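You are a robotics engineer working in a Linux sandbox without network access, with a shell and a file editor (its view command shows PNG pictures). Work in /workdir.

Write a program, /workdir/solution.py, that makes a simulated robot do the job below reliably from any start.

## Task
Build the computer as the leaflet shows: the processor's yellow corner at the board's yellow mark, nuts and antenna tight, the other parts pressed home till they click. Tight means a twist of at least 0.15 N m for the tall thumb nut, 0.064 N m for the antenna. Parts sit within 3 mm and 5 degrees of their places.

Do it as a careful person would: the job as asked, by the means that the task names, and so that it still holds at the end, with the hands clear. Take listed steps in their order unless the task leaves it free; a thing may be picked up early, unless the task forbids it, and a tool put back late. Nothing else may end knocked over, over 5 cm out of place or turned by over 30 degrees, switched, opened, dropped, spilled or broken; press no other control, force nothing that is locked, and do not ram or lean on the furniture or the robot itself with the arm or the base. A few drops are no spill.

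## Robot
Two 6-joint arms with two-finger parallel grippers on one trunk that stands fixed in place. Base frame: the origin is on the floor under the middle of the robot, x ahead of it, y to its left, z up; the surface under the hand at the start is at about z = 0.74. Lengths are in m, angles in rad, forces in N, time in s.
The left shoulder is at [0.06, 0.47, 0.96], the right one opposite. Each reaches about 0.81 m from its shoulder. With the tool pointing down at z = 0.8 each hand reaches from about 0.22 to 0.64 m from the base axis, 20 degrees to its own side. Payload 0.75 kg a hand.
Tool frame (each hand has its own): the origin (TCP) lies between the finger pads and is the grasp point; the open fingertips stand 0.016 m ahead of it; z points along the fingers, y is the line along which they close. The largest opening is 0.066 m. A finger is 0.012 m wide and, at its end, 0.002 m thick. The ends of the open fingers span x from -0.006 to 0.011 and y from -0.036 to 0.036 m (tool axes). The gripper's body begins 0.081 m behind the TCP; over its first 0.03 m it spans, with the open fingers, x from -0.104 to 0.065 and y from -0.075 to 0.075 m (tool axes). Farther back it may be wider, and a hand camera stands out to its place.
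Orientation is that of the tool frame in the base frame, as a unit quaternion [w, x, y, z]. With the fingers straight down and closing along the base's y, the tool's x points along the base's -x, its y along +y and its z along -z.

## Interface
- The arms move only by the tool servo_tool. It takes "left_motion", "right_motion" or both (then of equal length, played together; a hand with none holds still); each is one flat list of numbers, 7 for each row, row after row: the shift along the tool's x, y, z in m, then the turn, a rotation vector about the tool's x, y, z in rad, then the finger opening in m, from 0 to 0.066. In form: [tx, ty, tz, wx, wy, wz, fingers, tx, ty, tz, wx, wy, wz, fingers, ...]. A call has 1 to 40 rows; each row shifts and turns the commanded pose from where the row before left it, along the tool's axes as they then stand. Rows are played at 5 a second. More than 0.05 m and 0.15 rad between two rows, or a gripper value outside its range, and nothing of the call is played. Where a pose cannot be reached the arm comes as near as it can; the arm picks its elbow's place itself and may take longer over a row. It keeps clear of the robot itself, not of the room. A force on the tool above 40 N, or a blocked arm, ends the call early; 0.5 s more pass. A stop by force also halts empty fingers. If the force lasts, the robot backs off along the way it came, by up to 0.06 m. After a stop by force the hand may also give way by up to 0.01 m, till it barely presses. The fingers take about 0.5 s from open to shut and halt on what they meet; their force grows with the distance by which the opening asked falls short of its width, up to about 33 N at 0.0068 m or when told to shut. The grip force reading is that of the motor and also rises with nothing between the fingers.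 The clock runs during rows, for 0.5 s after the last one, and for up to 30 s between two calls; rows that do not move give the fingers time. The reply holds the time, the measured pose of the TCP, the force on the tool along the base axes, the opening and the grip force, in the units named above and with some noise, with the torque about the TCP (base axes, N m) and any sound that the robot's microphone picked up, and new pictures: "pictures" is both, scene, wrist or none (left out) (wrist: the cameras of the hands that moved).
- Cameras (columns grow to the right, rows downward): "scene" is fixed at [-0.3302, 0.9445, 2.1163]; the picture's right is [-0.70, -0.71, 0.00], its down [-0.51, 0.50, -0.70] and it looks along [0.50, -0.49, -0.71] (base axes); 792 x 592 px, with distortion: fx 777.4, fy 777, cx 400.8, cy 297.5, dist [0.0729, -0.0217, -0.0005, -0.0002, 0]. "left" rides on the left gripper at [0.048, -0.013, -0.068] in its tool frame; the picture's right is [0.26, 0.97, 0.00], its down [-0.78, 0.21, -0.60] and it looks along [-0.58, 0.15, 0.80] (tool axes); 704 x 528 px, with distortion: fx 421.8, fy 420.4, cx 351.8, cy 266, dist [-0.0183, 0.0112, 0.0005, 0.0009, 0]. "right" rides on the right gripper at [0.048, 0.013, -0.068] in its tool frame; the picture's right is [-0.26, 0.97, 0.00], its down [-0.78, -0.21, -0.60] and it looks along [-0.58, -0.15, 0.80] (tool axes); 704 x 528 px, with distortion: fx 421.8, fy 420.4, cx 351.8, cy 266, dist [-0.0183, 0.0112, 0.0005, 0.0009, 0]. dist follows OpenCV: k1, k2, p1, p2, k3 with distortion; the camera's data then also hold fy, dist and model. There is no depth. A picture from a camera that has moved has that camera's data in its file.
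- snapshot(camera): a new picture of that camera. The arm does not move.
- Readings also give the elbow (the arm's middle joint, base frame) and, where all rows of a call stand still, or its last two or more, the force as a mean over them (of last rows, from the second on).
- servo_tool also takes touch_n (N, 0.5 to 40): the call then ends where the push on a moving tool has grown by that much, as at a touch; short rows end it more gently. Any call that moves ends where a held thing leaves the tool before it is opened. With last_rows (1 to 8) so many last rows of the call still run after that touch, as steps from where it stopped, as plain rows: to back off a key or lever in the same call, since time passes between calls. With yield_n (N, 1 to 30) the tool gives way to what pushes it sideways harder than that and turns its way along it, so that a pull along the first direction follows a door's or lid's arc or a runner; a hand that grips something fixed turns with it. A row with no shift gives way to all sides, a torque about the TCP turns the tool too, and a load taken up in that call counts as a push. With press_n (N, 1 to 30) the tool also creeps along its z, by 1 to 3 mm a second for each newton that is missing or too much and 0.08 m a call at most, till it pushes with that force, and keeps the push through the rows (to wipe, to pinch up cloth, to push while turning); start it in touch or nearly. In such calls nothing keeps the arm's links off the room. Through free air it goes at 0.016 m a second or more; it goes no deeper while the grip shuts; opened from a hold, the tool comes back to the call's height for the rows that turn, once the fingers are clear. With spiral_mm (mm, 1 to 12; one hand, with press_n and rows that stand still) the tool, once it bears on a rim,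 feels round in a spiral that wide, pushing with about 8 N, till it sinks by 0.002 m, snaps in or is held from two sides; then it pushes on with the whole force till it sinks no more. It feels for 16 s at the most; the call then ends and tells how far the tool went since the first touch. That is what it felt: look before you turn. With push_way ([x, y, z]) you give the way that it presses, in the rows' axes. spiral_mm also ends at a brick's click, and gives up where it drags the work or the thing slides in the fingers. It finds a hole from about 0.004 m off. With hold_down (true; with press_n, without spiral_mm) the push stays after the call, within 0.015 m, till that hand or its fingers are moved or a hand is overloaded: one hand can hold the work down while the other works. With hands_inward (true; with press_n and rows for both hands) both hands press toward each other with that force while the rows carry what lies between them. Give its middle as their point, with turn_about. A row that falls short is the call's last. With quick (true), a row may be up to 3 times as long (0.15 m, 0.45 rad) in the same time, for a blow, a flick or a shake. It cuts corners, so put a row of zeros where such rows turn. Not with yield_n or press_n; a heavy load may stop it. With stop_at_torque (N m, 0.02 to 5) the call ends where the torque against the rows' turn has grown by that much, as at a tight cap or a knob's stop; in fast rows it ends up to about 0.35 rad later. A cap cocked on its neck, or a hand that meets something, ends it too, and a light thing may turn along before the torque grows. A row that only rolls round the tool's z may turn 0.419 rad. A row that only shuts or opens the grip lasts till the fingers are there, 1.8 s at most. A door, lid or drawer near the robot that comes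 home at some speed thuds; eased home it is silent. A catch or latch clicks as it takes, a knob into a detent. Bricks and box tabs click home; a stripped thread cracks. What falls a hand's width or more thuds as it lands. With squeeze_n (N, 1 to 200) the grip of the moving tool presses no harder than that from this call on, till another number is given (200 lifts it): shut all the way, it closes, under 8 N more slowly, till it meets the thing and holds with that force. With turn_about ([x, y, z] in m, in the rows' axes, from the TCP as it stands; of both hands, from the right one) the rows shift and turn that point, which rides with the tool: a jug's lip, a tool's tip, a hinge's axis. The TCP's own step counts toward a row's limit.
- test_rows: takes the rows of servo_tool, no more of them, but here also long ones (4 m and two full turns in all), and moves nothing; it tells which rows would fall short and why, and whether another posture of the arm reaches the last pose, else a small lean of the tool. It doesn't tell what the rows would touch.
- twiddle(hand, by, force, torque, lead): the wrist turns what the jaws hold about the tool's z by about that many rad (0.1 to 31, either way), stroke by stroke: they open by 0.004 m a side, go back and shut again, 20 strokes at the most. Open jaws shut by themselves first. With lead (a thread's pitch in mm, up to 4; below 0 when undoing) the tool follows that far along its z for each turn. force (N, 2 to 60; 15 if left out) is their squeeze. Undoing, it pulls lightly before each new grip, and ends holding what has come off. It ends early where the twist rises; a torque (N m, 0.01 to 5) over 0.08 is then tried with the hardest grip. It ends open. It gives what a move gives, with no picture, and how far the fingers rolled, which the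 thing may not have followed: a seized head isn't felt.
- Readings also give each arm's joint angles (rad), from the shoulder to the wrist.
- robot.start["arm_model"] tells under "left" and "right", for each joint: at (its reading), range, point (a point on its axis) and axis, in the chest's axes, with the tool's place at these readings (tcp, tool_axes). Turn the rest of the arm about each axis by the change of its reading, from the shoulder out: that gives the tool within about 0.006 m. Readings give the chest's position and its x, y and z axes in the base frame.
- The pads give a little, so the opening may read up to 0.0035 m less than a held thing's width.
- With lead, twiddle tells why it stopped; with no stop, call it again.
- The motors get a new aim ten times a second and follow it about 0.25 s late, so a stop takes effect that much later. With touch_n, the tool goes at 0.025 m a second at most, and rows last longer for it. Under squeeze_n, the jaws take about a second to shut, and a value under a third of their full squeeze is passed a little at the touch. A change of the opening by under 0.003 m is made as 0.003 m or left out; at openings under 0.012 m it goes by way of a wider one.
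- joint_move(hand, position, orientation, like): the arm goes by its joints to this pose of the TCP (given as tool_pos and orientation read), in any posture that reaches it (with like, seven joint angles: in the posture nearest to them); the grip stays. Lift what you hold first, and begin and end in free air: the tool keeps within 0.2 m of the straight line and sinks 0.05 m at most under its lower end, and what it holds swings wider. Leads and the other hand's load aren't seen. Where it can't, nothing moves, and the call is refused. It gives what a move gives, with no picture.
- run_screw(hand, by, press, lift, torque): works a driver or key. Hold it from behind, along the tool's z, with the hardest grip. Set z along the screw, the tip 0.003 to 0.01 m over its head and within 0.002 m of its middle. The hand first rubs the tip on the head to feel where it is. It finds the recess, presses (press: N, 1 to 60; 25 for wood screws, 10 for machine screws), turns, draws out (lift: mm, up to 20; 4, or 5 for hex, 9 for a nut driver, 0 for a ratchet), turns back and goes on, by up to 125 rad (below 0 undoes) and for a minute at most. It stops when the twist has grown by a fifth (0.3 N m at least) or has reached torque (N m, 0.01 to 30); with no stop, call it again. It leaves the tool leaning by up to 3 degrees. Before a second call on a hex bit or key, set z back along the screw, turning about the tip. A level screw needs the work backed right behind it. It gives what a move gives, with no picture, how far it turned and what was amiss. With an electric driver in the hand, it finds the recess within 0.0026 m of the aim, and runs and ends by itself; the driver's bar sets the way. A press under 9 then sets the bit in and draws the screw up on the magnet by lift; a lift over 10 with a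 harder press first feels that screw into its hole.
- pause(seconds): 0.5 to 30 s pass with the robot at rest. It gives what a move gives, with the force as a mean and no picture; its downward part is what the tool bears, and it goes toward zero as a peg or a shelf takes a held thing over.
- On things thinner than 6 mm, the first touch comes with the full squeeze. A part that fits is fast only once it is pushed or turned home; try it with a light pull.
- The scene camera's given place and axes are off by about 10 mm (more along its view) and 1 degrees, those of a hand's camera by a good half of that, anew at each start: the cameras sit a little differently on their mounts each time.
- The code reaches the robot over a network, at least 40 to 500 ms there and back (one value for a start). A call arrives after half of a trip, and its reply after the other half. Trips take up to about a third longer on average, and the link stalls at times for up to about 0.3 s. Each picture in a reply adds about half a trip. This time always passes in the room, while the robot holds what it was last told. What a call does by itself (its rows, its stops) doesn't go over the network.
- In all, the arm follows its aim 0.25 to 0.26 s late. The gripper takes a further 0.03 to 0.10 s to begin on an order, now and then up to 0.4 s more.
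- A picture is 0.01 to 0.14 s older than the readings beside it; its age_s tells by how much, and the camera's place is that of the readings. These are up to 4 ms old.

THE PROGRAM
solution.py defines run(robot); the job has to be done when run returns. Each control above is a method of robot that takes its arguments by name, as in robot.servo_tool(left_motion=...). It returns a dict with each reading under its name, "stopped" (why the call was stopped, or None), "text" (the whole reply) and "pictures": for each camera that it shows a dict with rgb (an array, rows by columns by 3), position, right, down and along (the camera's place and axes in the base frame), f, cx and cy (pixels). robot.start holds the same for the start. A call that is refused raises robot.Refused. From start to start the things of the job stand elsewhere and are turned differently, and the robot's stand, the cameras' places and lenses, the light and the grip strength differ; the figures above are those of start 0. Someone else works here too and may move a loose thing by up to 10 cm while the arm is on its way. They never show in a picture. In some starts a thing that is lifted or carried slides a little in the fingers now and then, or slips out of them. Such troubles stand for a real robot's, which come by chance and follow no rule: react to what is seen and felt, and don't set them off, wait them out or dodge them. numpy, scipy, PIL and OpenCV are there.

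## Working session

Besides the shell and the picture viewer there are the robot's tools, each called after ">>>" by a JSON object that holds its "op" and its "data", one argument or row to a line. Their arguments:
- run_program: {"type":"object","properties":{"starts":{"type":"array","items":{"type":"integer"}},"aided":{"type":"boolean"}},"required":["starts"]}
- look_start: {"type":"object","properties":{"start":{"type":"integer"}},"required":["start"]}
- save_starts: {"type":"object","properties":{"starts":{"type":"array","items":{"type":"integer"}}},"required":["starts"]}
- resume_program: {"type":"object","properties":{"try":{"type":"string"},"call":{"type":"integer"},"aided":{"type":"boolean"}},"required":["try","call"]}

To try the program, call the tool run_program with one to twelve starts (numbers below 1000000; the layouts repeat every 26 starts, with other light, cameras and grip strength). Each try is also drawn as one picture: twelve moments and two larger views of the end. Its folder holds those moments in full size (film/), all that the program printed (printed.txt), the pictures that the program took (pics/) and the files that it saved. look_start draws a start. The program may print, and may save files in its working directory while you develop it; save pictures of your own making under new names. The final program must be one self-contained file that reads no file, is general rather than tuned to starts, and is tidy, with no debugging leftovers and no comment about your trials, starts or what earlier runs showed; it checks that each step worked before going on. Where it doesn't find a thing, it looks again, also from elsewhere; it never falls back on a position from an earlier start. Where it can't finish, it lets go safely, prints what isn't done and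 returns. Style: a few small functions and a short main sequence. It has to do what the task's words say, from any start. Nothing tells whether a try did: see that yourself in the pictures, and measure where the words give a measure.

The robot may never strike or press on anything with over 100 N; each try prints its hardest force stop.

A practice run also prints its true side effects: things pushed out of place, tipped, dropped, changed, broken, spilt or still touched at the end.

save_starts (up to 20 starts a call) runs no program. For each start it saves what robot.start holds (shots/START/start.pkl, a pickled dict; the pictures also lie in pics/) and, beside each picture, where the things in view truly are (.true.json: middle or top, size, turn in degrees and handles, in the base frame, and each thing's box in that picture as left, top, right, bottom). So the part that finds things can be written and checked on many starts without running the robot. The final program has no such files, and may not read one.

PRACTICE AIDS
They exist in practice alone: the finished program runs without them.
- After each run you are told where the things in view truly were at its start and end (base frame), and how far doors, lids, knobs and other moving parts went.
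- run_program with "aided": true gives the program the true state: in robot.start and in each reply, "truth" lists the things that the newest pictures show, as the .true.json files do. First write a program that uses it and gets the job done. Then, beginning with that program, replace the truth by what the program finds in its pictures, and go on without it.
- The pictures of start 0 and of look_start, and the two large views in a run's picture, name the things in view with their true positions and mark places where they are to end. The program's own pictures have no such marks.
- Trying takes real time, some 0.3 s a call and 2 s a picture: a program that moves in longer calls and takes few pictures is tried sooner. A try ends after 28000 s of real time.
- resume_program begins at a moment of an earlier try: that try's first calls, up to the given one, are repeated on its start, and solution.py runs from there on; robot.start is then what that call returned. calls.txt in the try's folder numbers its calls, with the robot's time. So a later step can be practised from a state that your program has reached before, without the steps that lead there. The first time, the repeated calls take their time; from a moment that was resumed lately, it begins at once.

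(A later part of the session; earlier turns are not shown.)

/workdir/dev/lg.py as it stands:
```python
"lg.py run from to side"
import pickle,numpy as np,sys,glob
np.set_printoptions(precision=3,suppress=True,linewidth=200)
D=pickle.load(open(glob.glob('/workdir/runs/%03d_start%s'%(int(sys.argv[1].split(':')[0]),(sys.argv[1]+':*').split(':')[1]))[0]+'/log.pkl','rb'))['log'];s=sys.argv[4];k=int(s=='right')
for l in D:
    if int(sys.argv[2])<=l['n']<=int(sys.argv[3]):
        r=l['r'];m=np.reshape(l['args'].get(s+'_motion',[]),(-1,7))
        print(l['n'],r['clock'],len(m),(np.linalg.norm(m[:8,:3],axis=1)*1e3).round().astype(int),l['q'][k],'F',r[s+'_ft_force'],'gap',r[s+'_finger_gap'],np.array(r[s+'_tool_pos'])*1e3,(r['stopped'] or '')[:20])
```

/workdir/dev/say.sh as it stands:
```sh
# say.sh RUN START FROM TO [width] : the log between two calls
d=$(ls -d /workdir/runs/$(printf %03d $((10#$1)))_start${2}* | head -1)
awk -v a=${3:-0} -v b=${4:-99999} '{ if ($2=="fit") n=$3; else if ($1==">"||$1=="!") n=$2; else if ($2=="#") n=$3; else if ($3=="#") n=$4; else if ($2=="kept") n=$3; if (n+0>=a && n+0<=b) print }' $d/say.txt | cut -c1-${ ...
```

```bash
cd /workdir && bash dev/say.sh 35 75 955 1040 | grep -v " fit .*\(board\|memory\|proc\|holder\|drive\)\|^press\|  > " | cut -c1-170 | head -50; python3 dev/lg.py 35:75 984 997 right | cut -c1-150
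```

```text
   . fit 956 right card rack 0.74 900 u 5.3 [ 0.6  0.2 -1.3  0.1 -0.1  0.2]
   . fit 956 right sound card 0.94 346 u 1.7 [ 0.4  0.3 -0.9  0.   0.5  0.2]
   . at grip [ 2.5 -0.7  0.6 -0.   0.4  0.5]
shut # 964 p [ 699.3 -324.9  790.3] lag [ 1.  5. -0. -1. -2. -4.] F [-18.   -0.3   1.5] gap 7.1
drag # 965 p [ 675.2 -320.5  791. ] lag [  7. -34.   5.  -0.  -7.   9.] F [23.1 -0.7 -9.1] gap 7.1
drag # 966 p [ 652.9 -310.1  794.7] lag [  6. -33.   2.  -4.  -1.  16.] F [19.8 -0.6 -9.4] gap 7.1
drag # 967 p [ 646.4 -307.4  796.4] lag [  8. -34.   8.  -5.  -1.  11.] F [18.7 -0.9 -8.1] gap 7.1
   . fit 971 right card rack 0.69 900 u 2.0 [ 0.4  1.6  1.1 -0.  -0.1 -0.6]
   . slid card rack [ 2.5  2.  -2.4  0.   0.3 -0.6] from home [-56.9   1.5  -2.4   0.1   0.3 -30.6]
   . plan [-12.5  -8.6  71.   31.3 -31.3  86. ] 0.0 [ 0.02  1.01  0.9   0.82  0.93 -1.36] [ 1.01  0.71  1.43  0.81  0.43 -1.03]
   . right travel [ 0.691 -0.329  0.863] spare 0.0021 1
   . fit 973 right card rack 0.58 743 u 2.0 [-0.5  0.4 -0.1  0.   0.1  0.3]
   . fit 973 right card rack 0.58 743 u 1.6 [-0.5  0.5 -0.2 -0.   0.1  0.3]
   . fit 975 right card rack 0.52 900 u 0.9 [ 0.1  0.2 -0.1  0.   0.   0. ]
   . fit 975 right card rack 0.56 882 u 1.3 [  0.1 -10.1  -0.2  -0.    0.   -0. ]
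   . fit 975 right graphics card 0.69 729 u 2.8 [ 0.5  1.1 -1.2 -0.3  0.2 -0.1]
   . at grip [ 1.   0.9  0.8 -0.1  0.2  0.2]
shut # 985 p [ 691.6 -327.6  811.5] lag [-0.  5. -0. -1. -0.  5.] F [1.  0.2 2.8] gap 26.6
== kept 986 picked graphics card t 2091.3
   . right travel [0.321 0.086 0.862] spare 0.0044 5
  ! 987 servo_tool {} stopped in row 3 (right hand): the force on the tool passed its limit at 40 N (the readings are from after the stop); the commanded pose is now the 
   . right travel [0.321 0.086 0.862] spare 0.0044 5
  ! 988 servo_tool {} stopped in row 7 (right hand): the force on the tool passed its limit at 40 N (the readings are from after the stop); the commanded pose is now the 
   . right travel [0.321 0.086 0.862] spare -0.0007 8
  ! 989 servo_tool {} stopped in row 12 (right hand): the force on the tool passed its limit at 40 N (the readings are from after the stop); the commanded pose is now the
989 mishap the right arm does not get through
== kept 989 mishap  t 2098.8
   . right travel [0.321 0.086 0.862] spare 0.0028 5
  ! 995 servo_tool {} stopped in row 3 (right hand): the force on the tool passed its limit at 40 N (the readings are from after the stop); the commanded pose is now the 
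   . right travel [0.321 0.086 0.862] spare 0.0044 5
  ! 996 servo_tool {} stopped in row 6 (right hand): the force on the tool passed its limit at 40 N (the readings are from after the stop); the commanded pose is now the 
   . right travel [0.321 0.086 0.862] spare 0.0044 5
   . watch 15
   . left travel [0.266 0.219 0.932] spare 0.007 1
   . fit 1001 left graphics card 0.67 653 u 2.0 [ 0.2 -1.  -0.6  0.8 -0.7 -0.1]
   . fit 1002 right graphics card 0.54 878 u 2.9 [-1.4  1.7 -0.1  0.3  1.1  0.4]
   . fit 1004 left graphics card 0.6 605 u 1.4 [ 0.4 -0.7  0.1 -0.  -0.3 -0.1]
   . fit 1004 left graphics card 0.63 606 u 0.9 [ 1.7 -1.6  0.1 -0.3 -1.3 -0.3]
   . fit 1005 right graphics card 0.5 876 u 1.3 [-0.5  1.1  0.2  0.5  0.4  0. ]
   . fit 1007 left graphics card 0.63 621 u 1.2 [ 0.3 -0.7 -0.1 -0.3 -0.3  0.1]
   . fit 1007 left graphics card 0.65 614 u 0.8 [ 1.4 -2.  -0.2 -0.9 -1.1 -0.4]
   . fit 1008 right graphics card 0.5 874 u 1.1 [-0.4  0.7  0.1  0.3  0.3 -0.1]
   . fit 1014 left graphics card 0.62 608 u 1.0 [ 0.4 -0.6 -0.1 -0.3 -0.3  0. ]
   . fit 1014 left graphics card 0.57 624 u 0.7 [-0.8  1.1  0.4  0.7  0.4  0.9]
   . fit 1015 right graphics card 0.51 874 u 1.0 [-0.4  0.7  0.1  0.3  0.3 -0. ]
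  ! 1019 servo_tool {} None ['heard: snap']
   . fit 1023 left graphics card 0.59 678 u 1.0 [ 0.1 -0.8 -0.1  0.3  0.2  0.1]
   . fit 1023 left graphics card 0.59 677 u 0.6 [ 0.4 -1.5 -0.2 -0.1  0.  -0.2]
   . fit 1024 right graphics card 0.58 657 u 2.5 [-0.5  0.5 -0.3  1.5  0.6  0.8]
   . fit 1024 right graphics card 0.56 670 u 1.9 [-2.9 -0.4 -3.  -1.3  3.5 -0.7]
984 2086.9 3 [0 0 0] [ 0.027  1.023  0.878  0.81   0.949 -1.344] F [1.0, -1.4, 2.6] gap 0.0266 [ 701.3 -335.1  824.6] 
985 2088.2 2 [0 0] [ 0.027  1.023  0.878  0.812  0.949 -1.344] F [1.0, 0.2, 2.8] gap 0.0266 [ 701.3 -335.1  824.6] 
986 2091.3 11 [6 6 6 6 5 5 5 5] [ 0.026  1.011  0.877  0.782  0.994 -1.3  ] F [18.3, 0.7, -16.7] gap 0.0266 [ 694.  -335.7  828.3] 
987 2092.9 25 [34 34 34 33 33 38 38 38] [ 0.026  1.009  0.838  0.747  1.08  -1.239] F [9.9, 0.8, -1.9] gap 0.0266 [ 686.1 -333.9  837.4] stopped in ro
988 2095.4 40 [15 15 15 15 15 15 15 15] [ 0.024  1.005  0.828  0.716  1.177 -1.161] F [-8.2, -0.2, -1.9] gap 0.0266 [ 669.9 -334.2  838.9] stopped in 
989 2098.8 40 [8 8 8 8 8 8 8 8] [ 0.023  0.998  0.823  0.702  1.268 -1.11 ] F [10.1, 0.3, -1.8] gap 0.0266 [ 653.6 -333.1  842.5] stopped in row 12 (r
990 2100.6 0 [] [ 0.023  0.998  0.824  0.702  1.267 -1.114] F [7.3, 0.8, -0.9] gap 0.0266 [ 653.7 -333.2  842.3] 
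991 2102.1 0 [] [ 0.023  0.998  0.824  0.702  1.267 -1.115] F [6.3, 0.4, 0.2] gap 0.0266 [ 653.6 -333.2  842.2] 
992 2103.1 0 [] [ 0.023  0.997  0.825  0.702  1.266 -1.115] F [5.5, -0.6, 0.3] gap 0.0266 [ 653.6 -333.2  842.2] 
993 2104.8 4 [0 0 0 0] [ 0.023  0.997  0.825  0.702  1.266 -1.115] F [4.8, 0.3, -0.4] gap 0.0266 [ 653.6 -333.2  842.2] 
994 2107.5 9 [7 7 7 7 7 7 7 7] [ 0.022  0.993  0.773  0.682  1.361 -1.049] F [15.1, 0.9, -16.3] gap 0.0266 [ 646.7 -333.7  859. ] 
995 2109.0 23 [35 34 34 34 38 38 38 38] [ 0.022  0.993  0.777  0.674  1.393 -1.023] F [-14.1, -0.4, -3.8] gap 0.0266 [ 639.4 -334.4  857.3] stopped in
996 2111.3 40 [14 14 14 14 14 14 14 14] [ 0.022  0.993  0.775  0.658  1.453 -0.979] F [9.4, -0.1, -1.1] gap 0.0266 [ 627.5 -336.2  856.9] stopped in r
997 2120.4 40 [8 8 8 8 8 8 8 8] [ 0.317  0.693  0.917  0.616  1.389 -0.803] F [25.6, 7.8, -0.8] gap 0.0266 [ 563.5 -185.6  979.4] 
```

```bash
cd /workdir && ls && wc -l src/*.py && ls runs | tail -30
```

```text
dev
pics
runs
shots
solution.py
src
start0
   81 src/a_geometry.py
   83 src/b_solids.py
  131 src/c_parts.py
  235 src/d_vision.py
   89 src/e_belief.py
  169 src/f_arms.py
  119 src/g_moves.py
  124 src/h_desk.py
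  108 src/i_finding.py
  217 src/j_taking.py
  142 src/k_fitting.py
   95 src/l_main.py
 1593 total
031_start42
031_start49
032_start27
032_start28
032_start29
032_start30
032_start31
032_start33
032_start34
032_start36
032_start39
032_start40
032_start41
032_start49
034_start27
034_start36
034_start41
034_start49
035_start29
035_start31
035_start33
035_start34
035_start35
035_start38
035_start39
035_start40
035_start46
035_start50
035_start67
035_start75
```

```bash
cd /workdir && cat src/f_arms.py src/g_moves.py
```

```text
# ---------------------------------------------------------------- the arms

UPPER, FORE, PALM = np.array([0.05955, 0, 0.3]), 0.3, 0.1997
LIMITS = np.array([[-2.9, -1.7, 0.52, -2.9, 0.25, -2.98], [2.9, 1.2, 2.9, 2.9, 2.14, 2.98]])
LAG = np.array([[-0.7, -26, -1.5, -1, -0.5, 0], [0.7, 5, 1.5, 1, 0.5, 0]]) * 1e-3
STIFFNESS = np.array([280, 220, 450, 23, 107, 15])
MOUNT = spread(np.array([4.5, 4.5, 8]), 0.5)
OPEN, EMPTY = 0.066, 0.0005


def links(shoulder, q):
    """The tool's pose, and a point and the axis of each joint."""
    R, p, points, axes = np.eye(3), shoulder, [], []
    for axis, angle, reach in zip((Z, Y, Y, X, Y, X), q - (0, 0, np.pi / 2, 0, 0, 0), (0 * X, UPPER, FORE * X, 0 * X, 0 * X, PALM * X)):
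        points.append(p)
        axes.append(R @ axis)
        R = R @ rot(axis * angle)
        p = p + R @ reach
    return pose(R @ rot(Y * np.pi / 2), p), np.array(points), np.array(axes)


def joints(shoulder, T):
    """The joint angles for a pose of the tool; those of the stretched arm where it is too far."""
    w, upper = T[:3, 3] - PALM * T[:3, 2] - shoulder, norm(UPPER)
    bend = np.arccos(np.clip((w @ w - upper ** 2 - FORE ** 2) / (2 * upper * FORE), -1, 1))
    lean = np.arctan2(norm(w[:2]), w[2]) - np.arctan2(FORE * np.sin(bend), upper + FORE * np.cos(bend))
    waist, crook = np.arctan2(w[1], w[0]), np.arctan2(UPPER[0], UPPER[2])
    M = (rot(Z * waist) @ rot(Y * (lean + bend - np.pi / 2))).T @ T[:3, :3] @ rot(-Y * np.pi / 2)
    return np.array([waist, lean - crook, bend + crook, np.arctan2(M[1, 0], -M[2, 0]), np.arccos(np.clip(M[0, 0], -1, 1)),
                     np.arctan2(M[0, 1], M[0, 2])])


def pointing(heading, tilt=0.0):
    """A tool that points down, leaning by `tilt` toward `heading`, with its camera on the side away from there."""
    return turn(Z, heading) @ turn(Y, np.pi - tilt)


def camera_pose(picture):
    axes = np.array([picture["right"], picture["down"], picture["along"]]).T
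    return pose(Rotation.from_matrix(axes).as_matrix(), picture["position"])


class Arm(Body):
    """`q` are the joint readings, `errors` what they are off by, and `lag` how far the command is ahead of them."""

    def __init__(self, world, side):
        self.stand = Body(world, side)
        self.stand.put(None, np.eye(4), spread(1.5, 0.02))
        super().__init__(world, side, hand(OPEN))
        start, self.sign = world.robot.start, 1 if side == "left" else -1
        self.shoulder = np.add(start["chest position"], start["arm_model"][side]["point"][1])
        self.errors, self.lag, self.q, self.gap, self.grip = np.zeros(6), LAG.mean(0), None, OPEN, OPEN
        self.put(self.stand, np.eye(4), np.diag([1, 1, 1, 3.5, 2.5, 3.5]) * DEG)
        self.read(start)
        self.camera = Body(world, side)
        self.camera.put(self, inv(self.pose()) @ camera_pose(start["pictures"][side]), MOUNT)

    def read(self, reply):
        q = np.array(reply[self.name + "_joint angles"])[[0, 1, 3, 4, 5, 6]] * np.where([1, 0, 0, 1, 0, 1], -self.sign, 1)
        T = links(self.shoulder, q)[0]
        q = q + np.linalg.pinv(self.rates(q)[:3]) @ apply(inv(T), reply[self.name + "_tool_pos"])
        if self.q is not None:
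            self.loosen(np.eye(6) * 0.05 * DEG * np.sqrt(np.abs(q - self.q).max()))
        self.q, self.force = q, np.array(reply[self.name + "_ft_force"])
        if abs(reply[self.name + "_finger_gap"] - self.gap) > 0.15 * MM:
            self.gap = reply[self.name + "_finger_gap"]
            self.shape = Shape(hand(self.gap))

    def rates(self, q):
        """The tool's twist, in its own axes, for a turn of each joint."""
        T, points, axes = links(self.shoulder, q)
        return np.c_[np.cross(axes, T[:3, 3] - points) @ T[:3, :3], axes @ T[:3, :3]].T

    def pose(self, q=None):
        return self.stand.local @ links(self.shoulder, (self.q if q is None else q) + self.errors)[0]

    def jacobian(self):
        J = adjoint(inv(self.pose()) @ self.stand.local) @ self.stand.jacobian()
        J[:, self.slots] = self.rates(self.q + self.errors)
        return J

    def correct(self, change):
        self.errors = self.errors + change

    def angles(self, T):
        return joints(self.shoulder, inv(self.stand.local) @ T) - self.errors

    def reaches(self, T, spare=0.0):
        q = self.angles(T)
        return bool(np.all((q > LIMITS[0] + spare) & (q < LIMITS[1] - spare)))

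    def play(self, path=(), rest=0, wiggle=0.0, touching=False, **options):
        """Commands the joint angles of a path one after another, then stands still for `rest` rows.

        The robot leaves out tiny changes of its aim; a wiggle of the wrist makes it take them up.
        """
        aims, q = [self.q + self.lag, *path], self.q
        if wiggle:
            aims += [aims[-1] + np.eye(6)[5] * wiggle, aims[-1]]
        poses = [links(self.shoulder, aim)[0] for aim in aims]
        steps = [twist_of(inv(a) @ b) for a, b in zip(poses, poses[1:])] + [np.zeros(6)] * rest
        for aim in aims:
            q = np.clip(q, aim - LAG[1], aim - LAG[0])
        for first in range(0, len(steps), 40):
            rows = [float(v) for step in steps[first:first + 40] for v in (*step, self.grip)]
            reply = self.world.call("servo_tool", **{self.name + "_motion": rows}, **options)
            reply["stopped"] = reply["stopped"] or "out of reach" in reply["text"]
            if reply["stopped"]:
                self.lag = np.zeros(6)
                return reply
        self.lag = aims[-1] - (self.q if touching or not len(path) else q)
        return reply

    def rows_to(self, stops, pace=0.04, load=0.0):
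        """The commands that lead through stops (joint angles), each joint ahead by what its friction and load cost."""
        path, q, aim = [], self.q, self.q + self.lag
        for stop in stops:
            goal = stop + load + np.where(np.abs(stop - q) < 0.001, np.clip(aim - q, *LAG), np.where(stop > q, LAG[1], LAG[0]))
            poses = [links(self.shoulder, aim + (goal - aim) * k / 8)[0] for k in range(9)]
            longest = max(np.max(norm(twist_of(inv(a) @ b).reshape(2, 3), axis=1) / (pace, 0.135)) for a, b in zip(poses, poses[1:]))
            path += list(np.linspace(aim, goal, int(8 * longest) + 2)[1:])
            q, aim = stop, goal
        return path

    def line(self, target, spacing):
        T = self.pose()
        step = twist_of(inv(T) @ target)
        count = int(norm(step[:3]) / spacing) + 1
        return [self.angles(moved(T, step * k / count)) for k in range(1, count + 1)]

    def glide(self, target, pace=0.012):
        """Moves the tool along a straight line."""
        if self.play(self.rows_to(self.line(target, pace), 1.5 * pace))["stopped"]:
            raise Failed("something has stopped the " + self.name + " hand")

    def bear(self, target, force=0.0, point=(0, 0, 0), pace=3 * MM, **options):
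        """Heads for a pose against whatever is in the way, pushing down on `point` (tool axes) with a further force."""
        push = -force * self.pose()[2, :3]
        load = self.rates(self.q).T @ np.r_[push, np.cross(point, push)] / STIFFNESS
        self.loosen(np.eye(6) * 0.03 * DEG)
        return self.play(self.rows_to([self.angles(target)], pace, load), rest=3, touching=True, **options)

    def steer(self, target, point=(0, 0, 0), within=0.5 * MM, slack=1.5 * MM, tries=4):
        """Brings `point` (tool axes) to its place at the target pose, level `within` and in height within `slack`."""
        for _ in range(tries):
            T = self.pose()
            there = apply(T, point)
            weigh = np.diag(1 / np.r_[within, within, slack, [0.8 * DEG, 0.8 * DEG, 0.6 * DEG]])
            error = weigh @ np.r_[apply(target, point) - there, rotvec(target @ inv(T))]
            DEBUG_STEER(self, error / np.diag(weigh))
            if norm(error) < 1.2:
                return True
            J = weigh @ adjoint(shift(*-there) @ T) @ self.rates(self.q + self.errors)
            change = np.linalg.lstsq(J * (1, 0, 1, 1, 1, 1), error, rcond=1e-6)[0]
            if norm(J @ change - error) > 0.7:
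                change = np.linalg.lstsq(J, error, rcond=1e-6)[0]
            self.play(self.rows_to([self.q + change * (0.6 if norm(error) < 3 else 0.9)]), wiggle=0.04)
        return False

    def roll(self, angle, step=0.4, **options):
        """Turns the last joint alone to that angle."""
        aim = self.q + self.lag
        return self.play(np.linspace(aim, np.r_[aim[:5], angle], int(abs(angle - aim[5]) / step) + 2)[1:], **options)

    def fingers(self, gap, **options):
        self.grip = float(np.clip(gap, 0, OPEN))
        return self.play(rest=3, **options)


# ---------------------------------------------------------------- getting about

def outline(shape, spacing=9 * MM):
    """Points along a shape's edges, no two of them in the same small cell."""
    count = np.int32(norm(shape.edges[:, 1] - shape.edges[:, 0], axis=1) / spacing) + 2
    points = np.concatenate([np.linspace(a, b, n) for (a, b), n in zip(shape.edges, count)])
    return points[np.unique(np.round(points / (spacing / 2)), axis=0, return_index=True)[1]]


def bulk(arm, q, count=14):
    """Points on the line from the elbow by the wrist to the hand."""
    T, points, _ = links(arm.shoulder, q + arm.errors)
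    return np.r_[np.linspace(points[2], points[4], count), np.linspace(points[4], apply(T, (0, 0, -0.1)), 4)]


class Clearance:
    """Tells how much room an arm's hand, and what it holds, would have at other joint angles."""

    def __init__(self, arm, without=(), gap=None):
        self.arm, self.other = arm, arm.world.other(arm)
        self.shape = arm.whole() if gap is None else Shape(hand(gap))
        self.points = outline(self.shape)
        self.scene = arm.world.scene([*arm.family(), *without])

    def __call__(self, q):
        T = self.arm.pose(q)
        points = apply(T, self.points)
        apart = norm(bulk(self.arm, q)[:, None] - bulk(self.other, self.other.q), axis=2).min() - 0.11
        least = min(points[:, 2].min() - TABLE_Z, apart, 0.04)
        for shape, place in self.scene:
            mine = apply(inv(place), points)
            near = np.all((mine > shape.low - least) & (mine < shape.high + least), 1) if least > 0 else ()
            if np.any(near):
                least = min(least, shape.distance(mine[near]).min(), self.shape.distance(apply(inv(T) @ place, shape.corners)).min())
        return least


def raised(arm, q, height):
    """Joint angles with the tool at least that high, drawn toward the shoulder as far as that needs."""
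    T = arm.pose(q)
    T[2, 3] = max(T[2, 3], height)
    for _ in range(40):
        if arm.angles(T)[2] > min(q[2] - 0.01, 0.75):
            break
        T[:2, 3] -= 0.01 * (T[:2, 3] - PALM * T[:2, 2] - arm.shoulder[:2])
    return arm.angles(T)


def route(arm, goal, margin=0.033):
    """The stops of the lowest way to the joint angles `goal` that leaves room."""
    room, start = Clearance(arm), arm.q
    ends, routes = (room(start), room(goal)), []
    for height in np.r_[0, np.arange(0.86, 1.13, 0.04)]:
        stops, spare = [start, raised(arm, start, height), raised(arm, goal, height), goal], []
        for a, b in zip(stops, stops[1:]):
            for q in np.linspace(a, b, int(np.abs(b - a).max() / 0.06) + 2)[1:]:
                away = [norm(arm.pose(q)[:3, 3] - arm.pose(end)[:3, 3]) for end in (start, goal)]
                spare.append(room(q) - min(margin, *(0.7 * e + 0.2 * d for e, d in zip(ends, away))))
        routes.append((min(spare), stops))
        if min(spare) > 0:
            break
    spare, stops = max(routes, key=lambda route: route[0])
    DEBUG_SAY(arm.name, "travel", arm.pose(goal)[:3, 3], "spare", spare, len(routes))
    return [b for a, b in zip(stops, stops[1:]) if norm(b - a) > 1e-4] or [goal]


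def travel(arm, target):
    """Goes to a pose in free air, and more slowly again if the arm is stopped on the way."""
    for pace in (0.04, 0.015, 0.008):
        reply = arm.play(arm.rows_to(route(arm, arm.angles(target)), pace), rest=1)
        if not reply["stopped"] and norm((target - arm.pose())[:3, 3]) < 0.03:
            return
    raise Failed("the " + arm.name + " arm does not get through")


def park(arm):
    place = shift(0.3, 0.46 * arm.sign, 1.02) @ pointing(0)
    if norm((place - arm.pose())[:3, 3]) > 0.03:
        travel(arm, place)
        arm.fingers(OPEN)


def viewpoint(arm, point, way, distance, roll=0.0):
    """The tool's pose that shows a point, above the fingers in the picture, from that far along the unit vector `way`."""
    ray = arm.camera.local[:3, :3] @ (0, -0.3, 1) / norm((0, -0.3, 1))
    heading, tilt = np.arctan2(-way[1], -way[0]), np.arccos(way[2])
    R = pointing(heading, tilt)[:3, :3] @ rot(Z * roll) @ rot(np.cross(ray, Z) * np.arccos(ray[2]) / norm(ray[:2]))
    return pose(R, point + way * distance - R @ arm.camera.local[:3, 3])


def direction(heading, elevation):
    return np.array([np.cos(heading) * np.cos(elevation), np.sin(heading) * np.cos(elevation), np.sin(elevation)])


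def lookouts(arm, point, distances, elevations):
    """Poses of the tool, within reach and with room round them, whose camera shows a point."""
    room, home = Clearance(arm), np.arctan2(*(arm.shoulder - point)[1::-1])
    for distance, elevation, swing, roll in itertools.product(distances, elevations, (0, 30, -30, 60, -60), (0, 80, -80)):
        T = viewpoint(arm, point, direction(home + swing * DEG, elevation * DEG), distance, roll * DEG)
        if T[0, 3] > 0.2 and arm.reaches(T, 0.12) and room(arm.angles(T)) > 0.035:
            yield T


def watch(arm, body, place, skip=0):
    """Brings an arm's camera to where it shows much of a body that will be at `place`, and of the board."""
    desk = arm.world
    view, scene = copy.copy(desk.lenses[arm.camera]), [(body.shape, place)] + desk.scene([body, arm])

    def worth(T):
        view.T = T @ arm.camera.local
        edges = Edges(view, scene + [(arm.shape, T)], 8.0)
        return np.sqrt(abs(np.linalg.det(edges.across.T @ edges.across)))

    poses = list(lookouts(arm, place[:3, 3] + Z * 0.01, (0.2, 0.28), (30, 48)))
    DEBUG_SAY("watch", len(poses))
    if poses:
        travel(arm, sorted(poses, key=worth, reverse=True)[skip % len(poses)])
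```

```bash
cd /workdir && cat src/h_desk.py src/i_finding.py
```

```text
# ---------------------------------------------------------------- the desk and what is on it

class Failed(Exception):
    pass


class Hopeless(Exception):
    pass


class Lost(Failed):
    """A thing is not where it was thought to be."""

    def __init__(self, thing):
        super().__init__("I have lost the " + thing.name)
        self.thing = thing


class Thing(Body):
    """Something on the table that `arm` deals with, gripped `height` mm over its foot; it looks the same `turns` ways round."""

    def __init__(self, desk, name, solids, arm, turns=2, height=5):
        super().__init__(desk, name, solids)
        self.arm, self.turns, self.home = arm, turns, None
        self.height = height * MM
        self.section = np.concatenate([s.corners for s in solids if s.corners[:, 2].max() > self.height])
        self.width = np.ptp(self.section, axis=0)[:2].min()

    def root(self):
        """The rack or board that it stands in, or else itself."""
        return self.parent if isinstance(self.parent, Thing) else self

    def doubts(self):
        if self.parent is self.arm:
            slight, slid = spread(np.array([4, 2, 4]), np.array([4, 7, 4])) / 10, spread(np.array([4, 0.5, 5]), np.array([1.5, 9, 1.5]))
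            return [adjoint(inv(self.local)) @ doubt for doubt in (slight, slid)]
        return [planar(0.4, 0.2), planar(10, 5)] if self.parent is self.world.top else [spread(0.4, 0.7), spread(2.5, 4)]


class Part(Thing):
    """It goes to `seat` on the board, `depth` mm into it, where it clicks, lies loose or is screwed on with `twist`."""

    def __init__(self, desk, name, solids, arm, seat, depth, height, turns=2, rack=None, rest=(0, 0, 0), twist=0.0, clicks=True):
        super().__init__(desk, name, solids, arm, turns, height)
        self.seat, self.depth = shift(*np.multiply(seat[:3], MM)) @ turn(Z, seat[3] * DEG), depth * MM
        self.twist, self.clicks, self.done = twist, clicks and not twist, False
        self.origin, self.mounts = None, 0
        if rack:
            self.put(rack, shift(*np.multiply(rest[:3], MM)) @ turn(Z, rest[3] * DEG), spread(0.3, 0.4))


def kit(desk):
    """The racks, and the parts in the order of the leaflet."""
    left, right = desk.arms
    racks = chip_rack, sticks, drives, plugs, cards = [
        Thing(desk, "processor stand", pedestal(), left, 1, 2), Thing(desk, "memory rack", memory_rack(), left, 1),
        Thing(desk, "drive rack", drive_rack(), right), Thing(desk, "holder", holder(), right, 1), Thing(desk, "card rack", card_rack(), right, 1)]
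    parts = [Part(desk, "processor", processor(), left, (0, 0, 22.8, 0), 3, 2.9, 1, chip_rack, (0, 0, 16, 0), clicks=False),
             Part(desk, "cooler", cooler(), left, (0, 0, 29, 0), 14, 14, clicks=False),
             *[Part(desk, "thumb nut", nut(), left, (x, 0, 33, 0), 10, 27, 0, twist=0.15) for x in (STUD, -STUD)],
             Part(desk, "fan", fan(), left, (0, 0, 57, 0), 1, 4, 4)]
    for name, colour, slot_y, rack_y in (("white", WHITE, -58, -19), ("white", WHITE, 58, 57), ("red", RED, -81, -57), ("red", RED, 81, 19)):
        parts.append(Part(desk, name + " memory stick", memory(colour), left, (-2, slot_y, PCB, 0), 7, 21, 2, sticks, (0, rack_y, 5, 0)))
    parts += [Part(desk, "drive", drive(), right, (19.9, -151.4 + 15.5 * s, 10.6, 0), 22.3, 78, 2, drives, (0, 24 * s, 4, 0)) for s in (1, -1)]
    parts += [Part(desk, "flash stick", flash(), right, (-80.1, -155, 11, 0), 12, 32, 2, plugs, (0, 30, 4, 0)),
              Part(desk, "heat sink", heat_sink(), right, (-122, -96.1, PCB, 0), 2.6, 5),
              Part(desk, "antenna", antenna(), right, (-140.1, -155, 21, 0), 7, 40, 0, plugs, (0, -30, 15, 0), twist=0.064),
              Part(desk, "graphics card", graphics_card(), right, (-90, 20, PCB, 0), 7, 52, 1, cards, (26, 0, 5, 0)),
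              Part(desk, "sound card", sound_card(), right, (-150, 35, PCB, 0), 7, 32, 1, cards, (-36, 0, 5, 0))]
    return racks, parts


class Desk(World):
    def __init__(self, robot):
        super().__init__()
        self.robot, self.arms, self.gains, self.lenses, self.clicked = robot, [], {}, {}, False
        self.top = Body(self, "table")
        self.top.put(None, np.eye(4), adjoint(on_table(0.5, 0, 0)) @ spread(np.array([0, 0, 0.7]), np.array([0.05, 0.05, 0])))
        Body(self, "robot", [box((-300, 150), 600, (600, 775), DARK, False)]).put(None, np.eye(4), spread(0, 0))
        self.arms = self.left, self.right = Arm(self, "left"), Arm(self, "right")
        self.board = Thing(self, "board", board(), self.left, 1)
        self.racks, self.parts = kit(self)
        self.chip, self.chip_stand, self.holder = self.parts[0], self.racks[0], self.racks[3]

    def other(self, arm):
        return self.right if arm is self.left else self.left

    def call(self, name, **arguments):
        try:
            reply = getattr(self.robot, name)(**arguments)
        except self.robot.Refused as error:
            raise Failed("a move was refused: " + str(error)) from error
        for arm in self.arms:
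            arm.read(reply)
        self.clicked |= any(line.startswith("heard") and ("snap" in line or "click" in line) for line in reply["text"].splitlines())
        DEBUG_CALL(self, name, arguments, reply)
        for part in self.held():
            if part.arm.gap < max(part.width - 0.006, 0.002):
                part.put(self.top, part.pose(), planar(8, 8))
                raise Lost(part)
        return reply

    def held(self):
        return [part for part in self.parts if part.parent is part.arm]

    def standing(self):
        return [b for b in self.bodies if b.parent is self.top and b.known()]

    def view(self, arm, reply=None):
        """A picture of an arm's camera, in colours scaled so that the table shows its usual one."""
        camera, reply = arm.camera, reply or arm.play(rest=1, pictures="wrist")
        picture = reply["pictures"][camera.name]
        view = View(picture, camera.pose(), self.gains.get(camera, 1.0), camera)
        if camera not in self.gains:
            pixels = np.stack(np.meshgrid(*[np.arange(4, n, 8) for n in view.size]), -1).reshape(-1, 2)
            x, y, _ = view.ground(pixels, 0).T
            colours = view.rgb[pixels[:, 1], pixels[:, 0]][(x > 0.2) & (x < 0.8) & (np.abs(y) < 0.65)]
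            colours = colours[colours.sum(1) > 0.7 * np.percentile(colours.sum(1), 85)]
            self.gains[camera] = np.array(TABLE) / np.median(colours, 0)
            view.rgb *= np.float32(self.gains[camera])
        self.lenses[camera] = view
        return view


# ---------------------------------------------------------------- finding things

def look(arm, *bodies):
    """Fits bodies to a new picture of the arm's camera; gives the fit of the last."""
    view = arm.world.view(arm)
    return [arm.world.fit(view, body) for body in bodies][-1]


def apart(shape, T, other, place):
    """The gap between the footprints of two shapes; below zero where they overlap."""
    gaps = []
    for a, b, between in ((shape, other, inv(T) @ place), (other, shape, inv(place) @ T)):
        corners = apply(between, b.corners)[:, :2]
        gaps += [*(corners.min(0) - a.high[:2]), *(a.low[:2] - corners.max(0))]
    return max(gaps)


def elbow_room(thing, T, but=None):
    return min([apart(thing.shape, T, b.shape, b.pose()) for b in thing.world.standing() if b not in (thing, but)], default=1.0)


def yellow_corner(view, chip):
    """The quarter turns that bring the processor's yellow corner to where a picture shows it."""
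    quarters = [turn(Z, k * np.pi / 2) for k in range(4)]
    marks = np.array([apply(inv(view.camera.pose()) @ chip.pose() @ T, np.array([-11.5, 11.5, 6]) * MM) for T in quarters])
    DEBUG_SAY("yellow", view.sample(view.pixels(marks), 1.0) @ (1, 1, -2))
    return quarters[np.argmax(view.sample(view.pixels(marks), 1.0) @ (1, 1, -2))]


def recognise(view, thing):
    """Searches a whole picture for a thing, by its colours and then by its edges."""
    desk, shape, trials = thing.world, thing.whole(), []
    view.T = view.camera.pose()
    scene, doubt = desk.scene(), planar(30 if thing is desk.board else 8, 8)
    for score, T in spot(view, shape, np.arange(0, 360 / (thing.turns or 360), 15) * DEG, scene, 4):
        if score > 0.5 and elbow_room(thing, T) > -0.012 and Edges(view, [(shape, T)] + scene).count > 0.7 * Edges(view, [(shape, T)], margin=-300).count:
            thing.put(desk.top, T, doubt)
            trials.append((desk.measure(view, thing, spread(0, 0))[0], score, T))
    DEBUG_SAY("recognise", thing.name, [(round(a, 2), round(float(b), 2), T[:2, 3], round(yaw_of(T) / DEG)) for a, b, T in trials])
    share, score, T = max(trials, key=lambda trial: trial[0] + trial[1], default=(0, 0, None))
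    thing.put(desk.top, T, doubt)
    if share < 0.55 or share + score < 1.25 or not desk.fit(view, thing, [spread(0, 0)]):
        thing.local = None
    elif thing in (desk.chip, desk.chip_stand):
        thing.put(desk.top, thing.local @ yellow_corner(view, desk.chip), doubt)
        desk.fit(view, thing)
    thing.home = thing.local


def overviews(arm, points):
    """Takes pictures of these places on the table from high up, then again from other angles, and fits what is known."""
    for distance, elevation, skip in ((0.36, 65, 0), (0.3, 55, 3), (0.3, 75, 5)):
        for x, y in points:
            poses = list(lookouts(arm, np.array([x, y, TABLE_Z]), [distance, distance - 0.04], [elevation, elevation - 12]))
            if poses:
                travel(arm, poses[skip % len(poses)])
                view = arm.world.view(arm)
                for thing in arm.world.standing():
                    arm.world.fit(view, thing, [planar(0.4, 0.2)], 0.55)
                yield view


def find(arm, things, points):
    for thing in things:
        thing.local = None
    for view in overviews(arm, points):
        for thing in things:
            if not thing.known():
                recognise(view, thing)
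        if all(thing.known() for thing in things):
            return
    raise Hopeless("I cannot find the " + ", ".join(thing.name for thing in things if not thing.known()))


def find_again(thing):
    """Searches round a thing's last place. Where someone has moved it, its home has moved along."""
    desk, last, home = thing.world, thing.pose(), thing.home
    arm, (x, y) = desk.other(thing.arm) if len(thing.arm.family()) > 1 else thing.arm, last[:2, 3]
    find(arm, [thing], [(x, y), (x - 0.08, y + 0.05), (x + 0.06, y - 0.05)])
    if not isinstance(thing, Part):
        thing.home = thing.local @ inv(last) @ home


def calibrate(arm):
    """Learns how a hand's camera sits from how it shows the fingers; starts anew where a second picture does not agree."""
    desk, mount = arm.world, arm.camera.local
    desk.fit(desk.view(arm, desk.robot.start), arm)
    park(arm)
    arm.fingers(0.025)
    for least in (0.55, 0.6, 0.5, 0.35):
        if look(arm, arm) > least:
            return arm.fingers(OPEN)
        arm.camera.put(arm, mount, MOUNT)
        arm.roll(arm.q[5] + 0.6, rest=1)
    raise Hopeless("the " + arm.name + " camera does not show the fingers")


def survey(desk):
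    """Learns what the joints are off by from the board, and where everything stands."""
    find(desk.left, [desk.board], [(0.55, 0.08), (0.45, 0.0), (0.65, 0.1)])
    for arm in desk.arms:
        list(itertools.islice(overviews(arm, [apply(desk.board.pose(), (-0.06, -0.03, 0))[:2]]), 3))
        things = [t for t in desk.racks + desk.parts if t.arm is arm and t.root() is t]
        points = [(0.45, 0.3), (0.68, 0.3), (0.58, 0.48), (0.35, 0.15)]
        find(arm, sorted(things, key=lambda thing: -thing.width), [(x, y * arm.sign) for x, y in points])
        park(arm)
```

```bash
cd /workdir && cat src/j_taking.py
```

```text
# ---------------------------------------------------------------- taking and moving things

TIP = np.array([3.6, 0, 17.6]) * MM
BENDS = {"graphics card": 0.33, "cooler": 0.1}


def pinch(point, heading, lean):
    """The tool's pose with the lowest corner of its fingertips at a point."""
    return shift(*point) @ shift(z=5 * MM * abs(np.sin(lean))) @ pointing(heading, lean) @ shift(*-TIP)


def up(T, height):
    return shift(z=height) @ T


def hang(part, parent, doubt):
    part.put(parent, inv(parent.pose()) @ part.pose(), doubt)


def grips(thing, at_end=False):
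    """The poses of the tool, in a thing's frame, that hold it across its narrow way, with their lean."""
    for heading in np.arange(0, 360, 90 if thing.turns else 30) * DEG:
        along, across, _ = (thing.section @ rot(Z * heading)).T
        if np.ptp(across) < thing.width + MM:
            point = rot(Z * heading) @ ((along.min() + 7 * MM) * at_end, (across.min() + across.max()) / 2, thing.height)
            for lean in np.arange(-35, 66, 5) * DEG:
                yield pinch(point, heading, lean) @ shift(TIP[0] * (not thing.turns)), lean


def seats(part):
    count = part.turns or 12
    return [part.seat @ turn(Z, 2 * np.pi * k / count) for k in range(count)]


def strain(arm, T, lift, bend=0.0):
    """Grows as the arm nears the ends of its joints at a pose or over it; infinite beyond them. `bend` is kept spare in the elbow."""
    q = np.array([arm.angles(T), arm.angles(up(T, lift))])
    spare = np.minimum(q - LIMITS[0] - bend * np.eye(6)[2], LIMITS[1] - q).min(0)
    return np.sum(np.maximum(0, 1 - spare / 0.6) ** 2) + 0.05 * abs(q[0, 5]) if spare.min() > 0 else np.inf


def plan(part):
    """The best grip and seat with which the arm has reach and room at both ends, or None."""
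    arm, board, options = part.arm, part.world.board, []
    for grip, lean in grips(part):
        cost = strain(arm, part.pose() @ grip, 0.05, BENDS.get(part.name, 0)) + lean ** 2
        options += [(cost + strain(arm, board.pose() @ seat @ grip, 0.05), grip, seat) for seat in seats(part) if cost < np.inf]
    room = options and Clearance(arm, [part], min(OPEN, part.width + 0.012))
    for cost, grip, seat in sorted(options, key=lambda option: option[0]):
        if cost < np.inf and min(room(arm.angles(T @ grip)) for T in (part.pose(), board.pose() @ seat)) > -2 * MM:
            return grip, seat


def reach_for(thing, grip, opening):
    """Brings the open fingers round a thing, to the pose `grip` in its frame, looking on the way."""
    arm, root = thing.arm, thing.root()
    tip = apply(thing.pose() @ grip, TIP)[2]
    rise = apply(thing.pose(), thing.shape.high)[2] - tip
    arm.grip = OPEN
    travel(arm, up(thing.pose() @ grip, apply(root.pose(), root.whole().high)[2] - tip + 0.03))
    if not look(arm, root):
        raise Lost(root)
    arm.grip = min(OPEN, opening)
    arm.glide(up(thing.pose() @ grip, rise + 0.008))
    view = arm.world.view(arm)
    if not arm.world.fit(view, root):
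        raise Lost(root)
    if thing is not root:
        arm.world.fit(view, thing, [spread(0.5, 1.0)], 0.5)
    arm.steer(up(thing.pose() @ grip, rise + 0.006), TIP, 1.0 * MM, 3 * MM)
    arm.glide(up(thing.pose() @ grip, 1 * MM), 0.006)
    arm.steer(thing.pose() @ grip, TIP, 0.8 * MM, 0.7 * MM)
    DEBUG_SAY("at grip", show(inv(thing.pose() @ grip) @ arm.pose()))


def shut_on(thing, least, most):
    thing.arm.fingers(0)
    thing.arm.play(rest=2)
    st("shut", thing.arm)
    if not least < thing.arm.gap < most:
        raise Failed("the fingers have missed the " + thing.name)


def pick(part, grip):
    """Takes a part and lifts it. The processor goes by its lid: the fingertips first settle on the ledge round it."""
    arm, by_lid = part.arm, part is part.world.chip
    reach_for(part, up(grip, 2 * MM * by_lid), part.width + 0.018)
    if by_lid:
        arm.fingers(part.width + 2.5 * MM)
        st("narrow", arm)
        arm.bear(part.pose() @ grip, 1.5, TIP)
        DEBUG_SAY("on ledge", show(inv(part.pose() @ grip) @ arm.pose()))
    shut_on(part, part.width - 4.5 * MM, part.width + 1.2 * MM)
    held = moved(grip, twist_of(inv(part.pose() @ grip) @ arm.pose()) * (1, 0, not by_lid, 0, 1, 0))
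    part.put(arm, inv(held), adjoint(held) @ spread(np.array([1.0, 0.5, 1.0]), np.array([1, 1.5, 1])))
    arm.glide(up(arm.pose(), 0.04), 0.005)


def drag(thing, hold, goal):
    """Takes a thing along over the table, the tool at `hold` in its frame; the command runs ahead till it follows."""
    arm, target = thing.arm, goal @ hold
    course = (target - arm.pose())[:3, 3]
    for count in range(25):
        step = twist_of(inv(arm.pose()) @ target)
        if (target - arm.pose())[:3, 3] @ course < 0.004 * norm(course) and abs(yaw_of(target @ inv(arm.pose()))) < 4 * DEG:
            break
        step[:3] /= max(1, norm(step[:3]) / 0.025)
        step[3:] /= max(1, norm(step[3:]) / 0.15)
        ahead = moved(arm.pose(), step)
        ahead[2, 3] = target[2, 3]
        aim = arm.q + arm.lag
        path = np.linspace(aim, aim + arm.angles(ahead) - arm.q, 6)[1:] if count else arm.rows_to([arm.angles(ahead)], 0.006)
        if arm.play(path, rest=1, touching=True)["stopped"]:
            break
        st("drag", arm)
    arm.bear(arm.pose())
    there = arm.pose() @ inv(hold)
    thing.put(thing.world.top, on_table(*there[:2, 3], yaw_of(there)), planar(4, 3))


def slide(thing, handle, goal, grip, width, skew=0.0):
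    """Draws a thing to a goal by a handle; fingers that come `skew` to the handle turn it as they shut."""
    arm, point = thing.arm, apply(grip, TIP)
    reach_for(handle, shift(*point) @ turn(Z, skew) @ shift(*-point) @ grip, width + 0.018 + 0.04 * abs(skew))
    shut_on(handle, EMPTY, width + 6 * MM)
    drag(thing, inv(thing.pose()) @ handle.pose() @ grip, goal)
    arm.fingers(width + 0.014)
    arm.glide(up(arm.pose(), thing.whole().high[2] - point[2] + 0.02))
    if not look(arm, thing):
        raise Lost(thing)
    DEBUG_SAY("slid", thing.name, show(inv(goal) @ thing.pose()), "from home", show(inv(thing.home) @ thing.pose()))


def move(thing, goal):
    """Slides a light thing to a goal, by the best hold on it or on the nearest card in it."""
    arm, options = thing.arm, []
    handle = thing if thing.width < OPEN else thing.family()[-1]
    for (grip, lean), cost in [(grip, 0.3 * at_end) for at_end in (0, 1) for grip in grips(handle, at_end)]:
        point = apply(grip, TIP)
        cost += lean ** 2 + strain(arm, goal @ inv(thing.pose()) @ handle.pose() @ grip, 0.05)
        for skew in np.array([0, 10, -10, 16, -16, 25, -25]) * DEG if cost < np.inf else ():
            T = handle.pose() @ shift(*point) @ turn(Z, skew) @ shift(*-point) @ grip
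            options.append((cost + strain(arm, T, 0.05) + 6 * skew ** 2, T, grip, skew))
    for cost, T, grip, skew in sorted(options, key=lambda option: option[0]):
        if cost < np.inf and Clearance(arm, gap=min(OPEN, handle.width + 0.018 + 0.04 * abs(skew)))(arm.angles(T)) > 1.5 * MM:
            DEBUG_SAY("move", thing.name, cost, show(grip @ turn(Y, np.pi)), skew / DEG, show(inv(thing.home) @ goal))
            return slide(thing, handle, goal, grip, handle.width, skew)
    raise Failed("I cannot get hold of the " + thing.name)


def astray(thing, T):
    """How far a pose is from a thing's home; 1 is as far as it may be left."""
    return norm([norm((T - thing.home)[:2, 3]) / 0.045, wrap(yaw_of(T) - yaw_of(thing.home)) / (26 * DEG)], 8)


def way(thing, goal):
    return [moved(thing.pose(), twist_of(inv(thing.pose()) @ goal) * k / 6) for k in range(1, 7)]


def slides(thing, goal, but=None):
    """Tells whether a thing gets to a goal without meeting others."""
    least = min(0.008, elbow_room(thing, thing.pose(), but) - 0.002)
    return all(elbow_room(thing, T, but) > least for T in way(thing, goal))


def places(thing, xs, ys, angles):
    """Poses round a thing's home, the nearest first."""
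    goals = [shift(x, y) @ thing.home @ turn(Z, angle * DEG) for x, y, angle in itertools.product(xs, ys, angles)]
    return sorted(goals, key=lambda T: astray(thing, T))


def bring_near(part):
    """Slides a part, or its rack, to where the arm can take it; with its last part a rack goes back as far as it can."""
    root = part.root()

    def within_reach(T, spare):
        here, found = root.local, True
        for slack in (-5 * DEG, 5 * DEG):
            root.local = shift(spare) @ T @ turn(Z, slack)
            found = found and plan(part)
        root.local = here
        return found

    if root is part.world.board or plan(part) and not (root.family()[1:] == [part] and root is not part.world.holder and astray(root, root.pose()) > 1):
        return
    for spare in (0.035, 0.012) if root is part else [0.012]:
        for goal in places(root, np.arange(0, -0.13, -0.02), (0, 0.03 * part.arm.sign), range(-60, 61, 6)):
            if slides(root, goal) and within_reach(goal, spare):
                return move(root, goal)


def handy(desk, T):
    """Tells whether the hands can point straight down at the seats of a board that lies at T."""
    return all(part.arm.angles(up(T @ part.seat, 0.085) @ pointing(0))[2] > 0.72 for part in desk.parts if part.twist or part.name == "heat sink")


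def draw_board(desk):
    """Pulls the board near by the rib of its long card slot, along the way for which the holder has to yield least."""
    board, holder, options = desk.board, desk.holder, []
    if handy(desk, shift(-0.012) @ board.pose()):
        return
    asides = [holder.pose()] + [T for T in places(holder, (0, -0.015, 0.015), np.arange(0, -0.15, -0.004), (0, 12, -12)) if slides(holder, T)]
    for y, angle in itertools.product((0, 0.01, 0.02, 0.03), (0, -5, -10, -14)):
        for goal in (shift(x, y) @ board.pose() @ turn(Z, angle * DEG) for x in np.arange(0, -0.3, -0.01)):
            if handy(desk, goal):
                break
        path = way(board, goal)
        aside = next((T for T in asides if all(apart(board.shape, B, holder.shape, T) > 0.006 for B in path[::-1])), asides[0])
        cost = max(astray(holder, aside), 0.7) + 2 * y - 0.015 * angle + 3 * max(0, 0.4 - goal[0, 3])
        options.append((cost + 9 * (not slides(board, goal, holder)), goal, aside))
    cost, goal, aside = min(options, key=lambda option: option[0])
    if norm((aside - holder.pose())[:3, 3]) > 0.005:
        move(holder, aside)
        park(desk.right)
    slide(board, board, goal, pinch((-0.09, -0.021, (PCB + 1.5) * MM), -np.pi / 2, 0.5), 0.009)
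```

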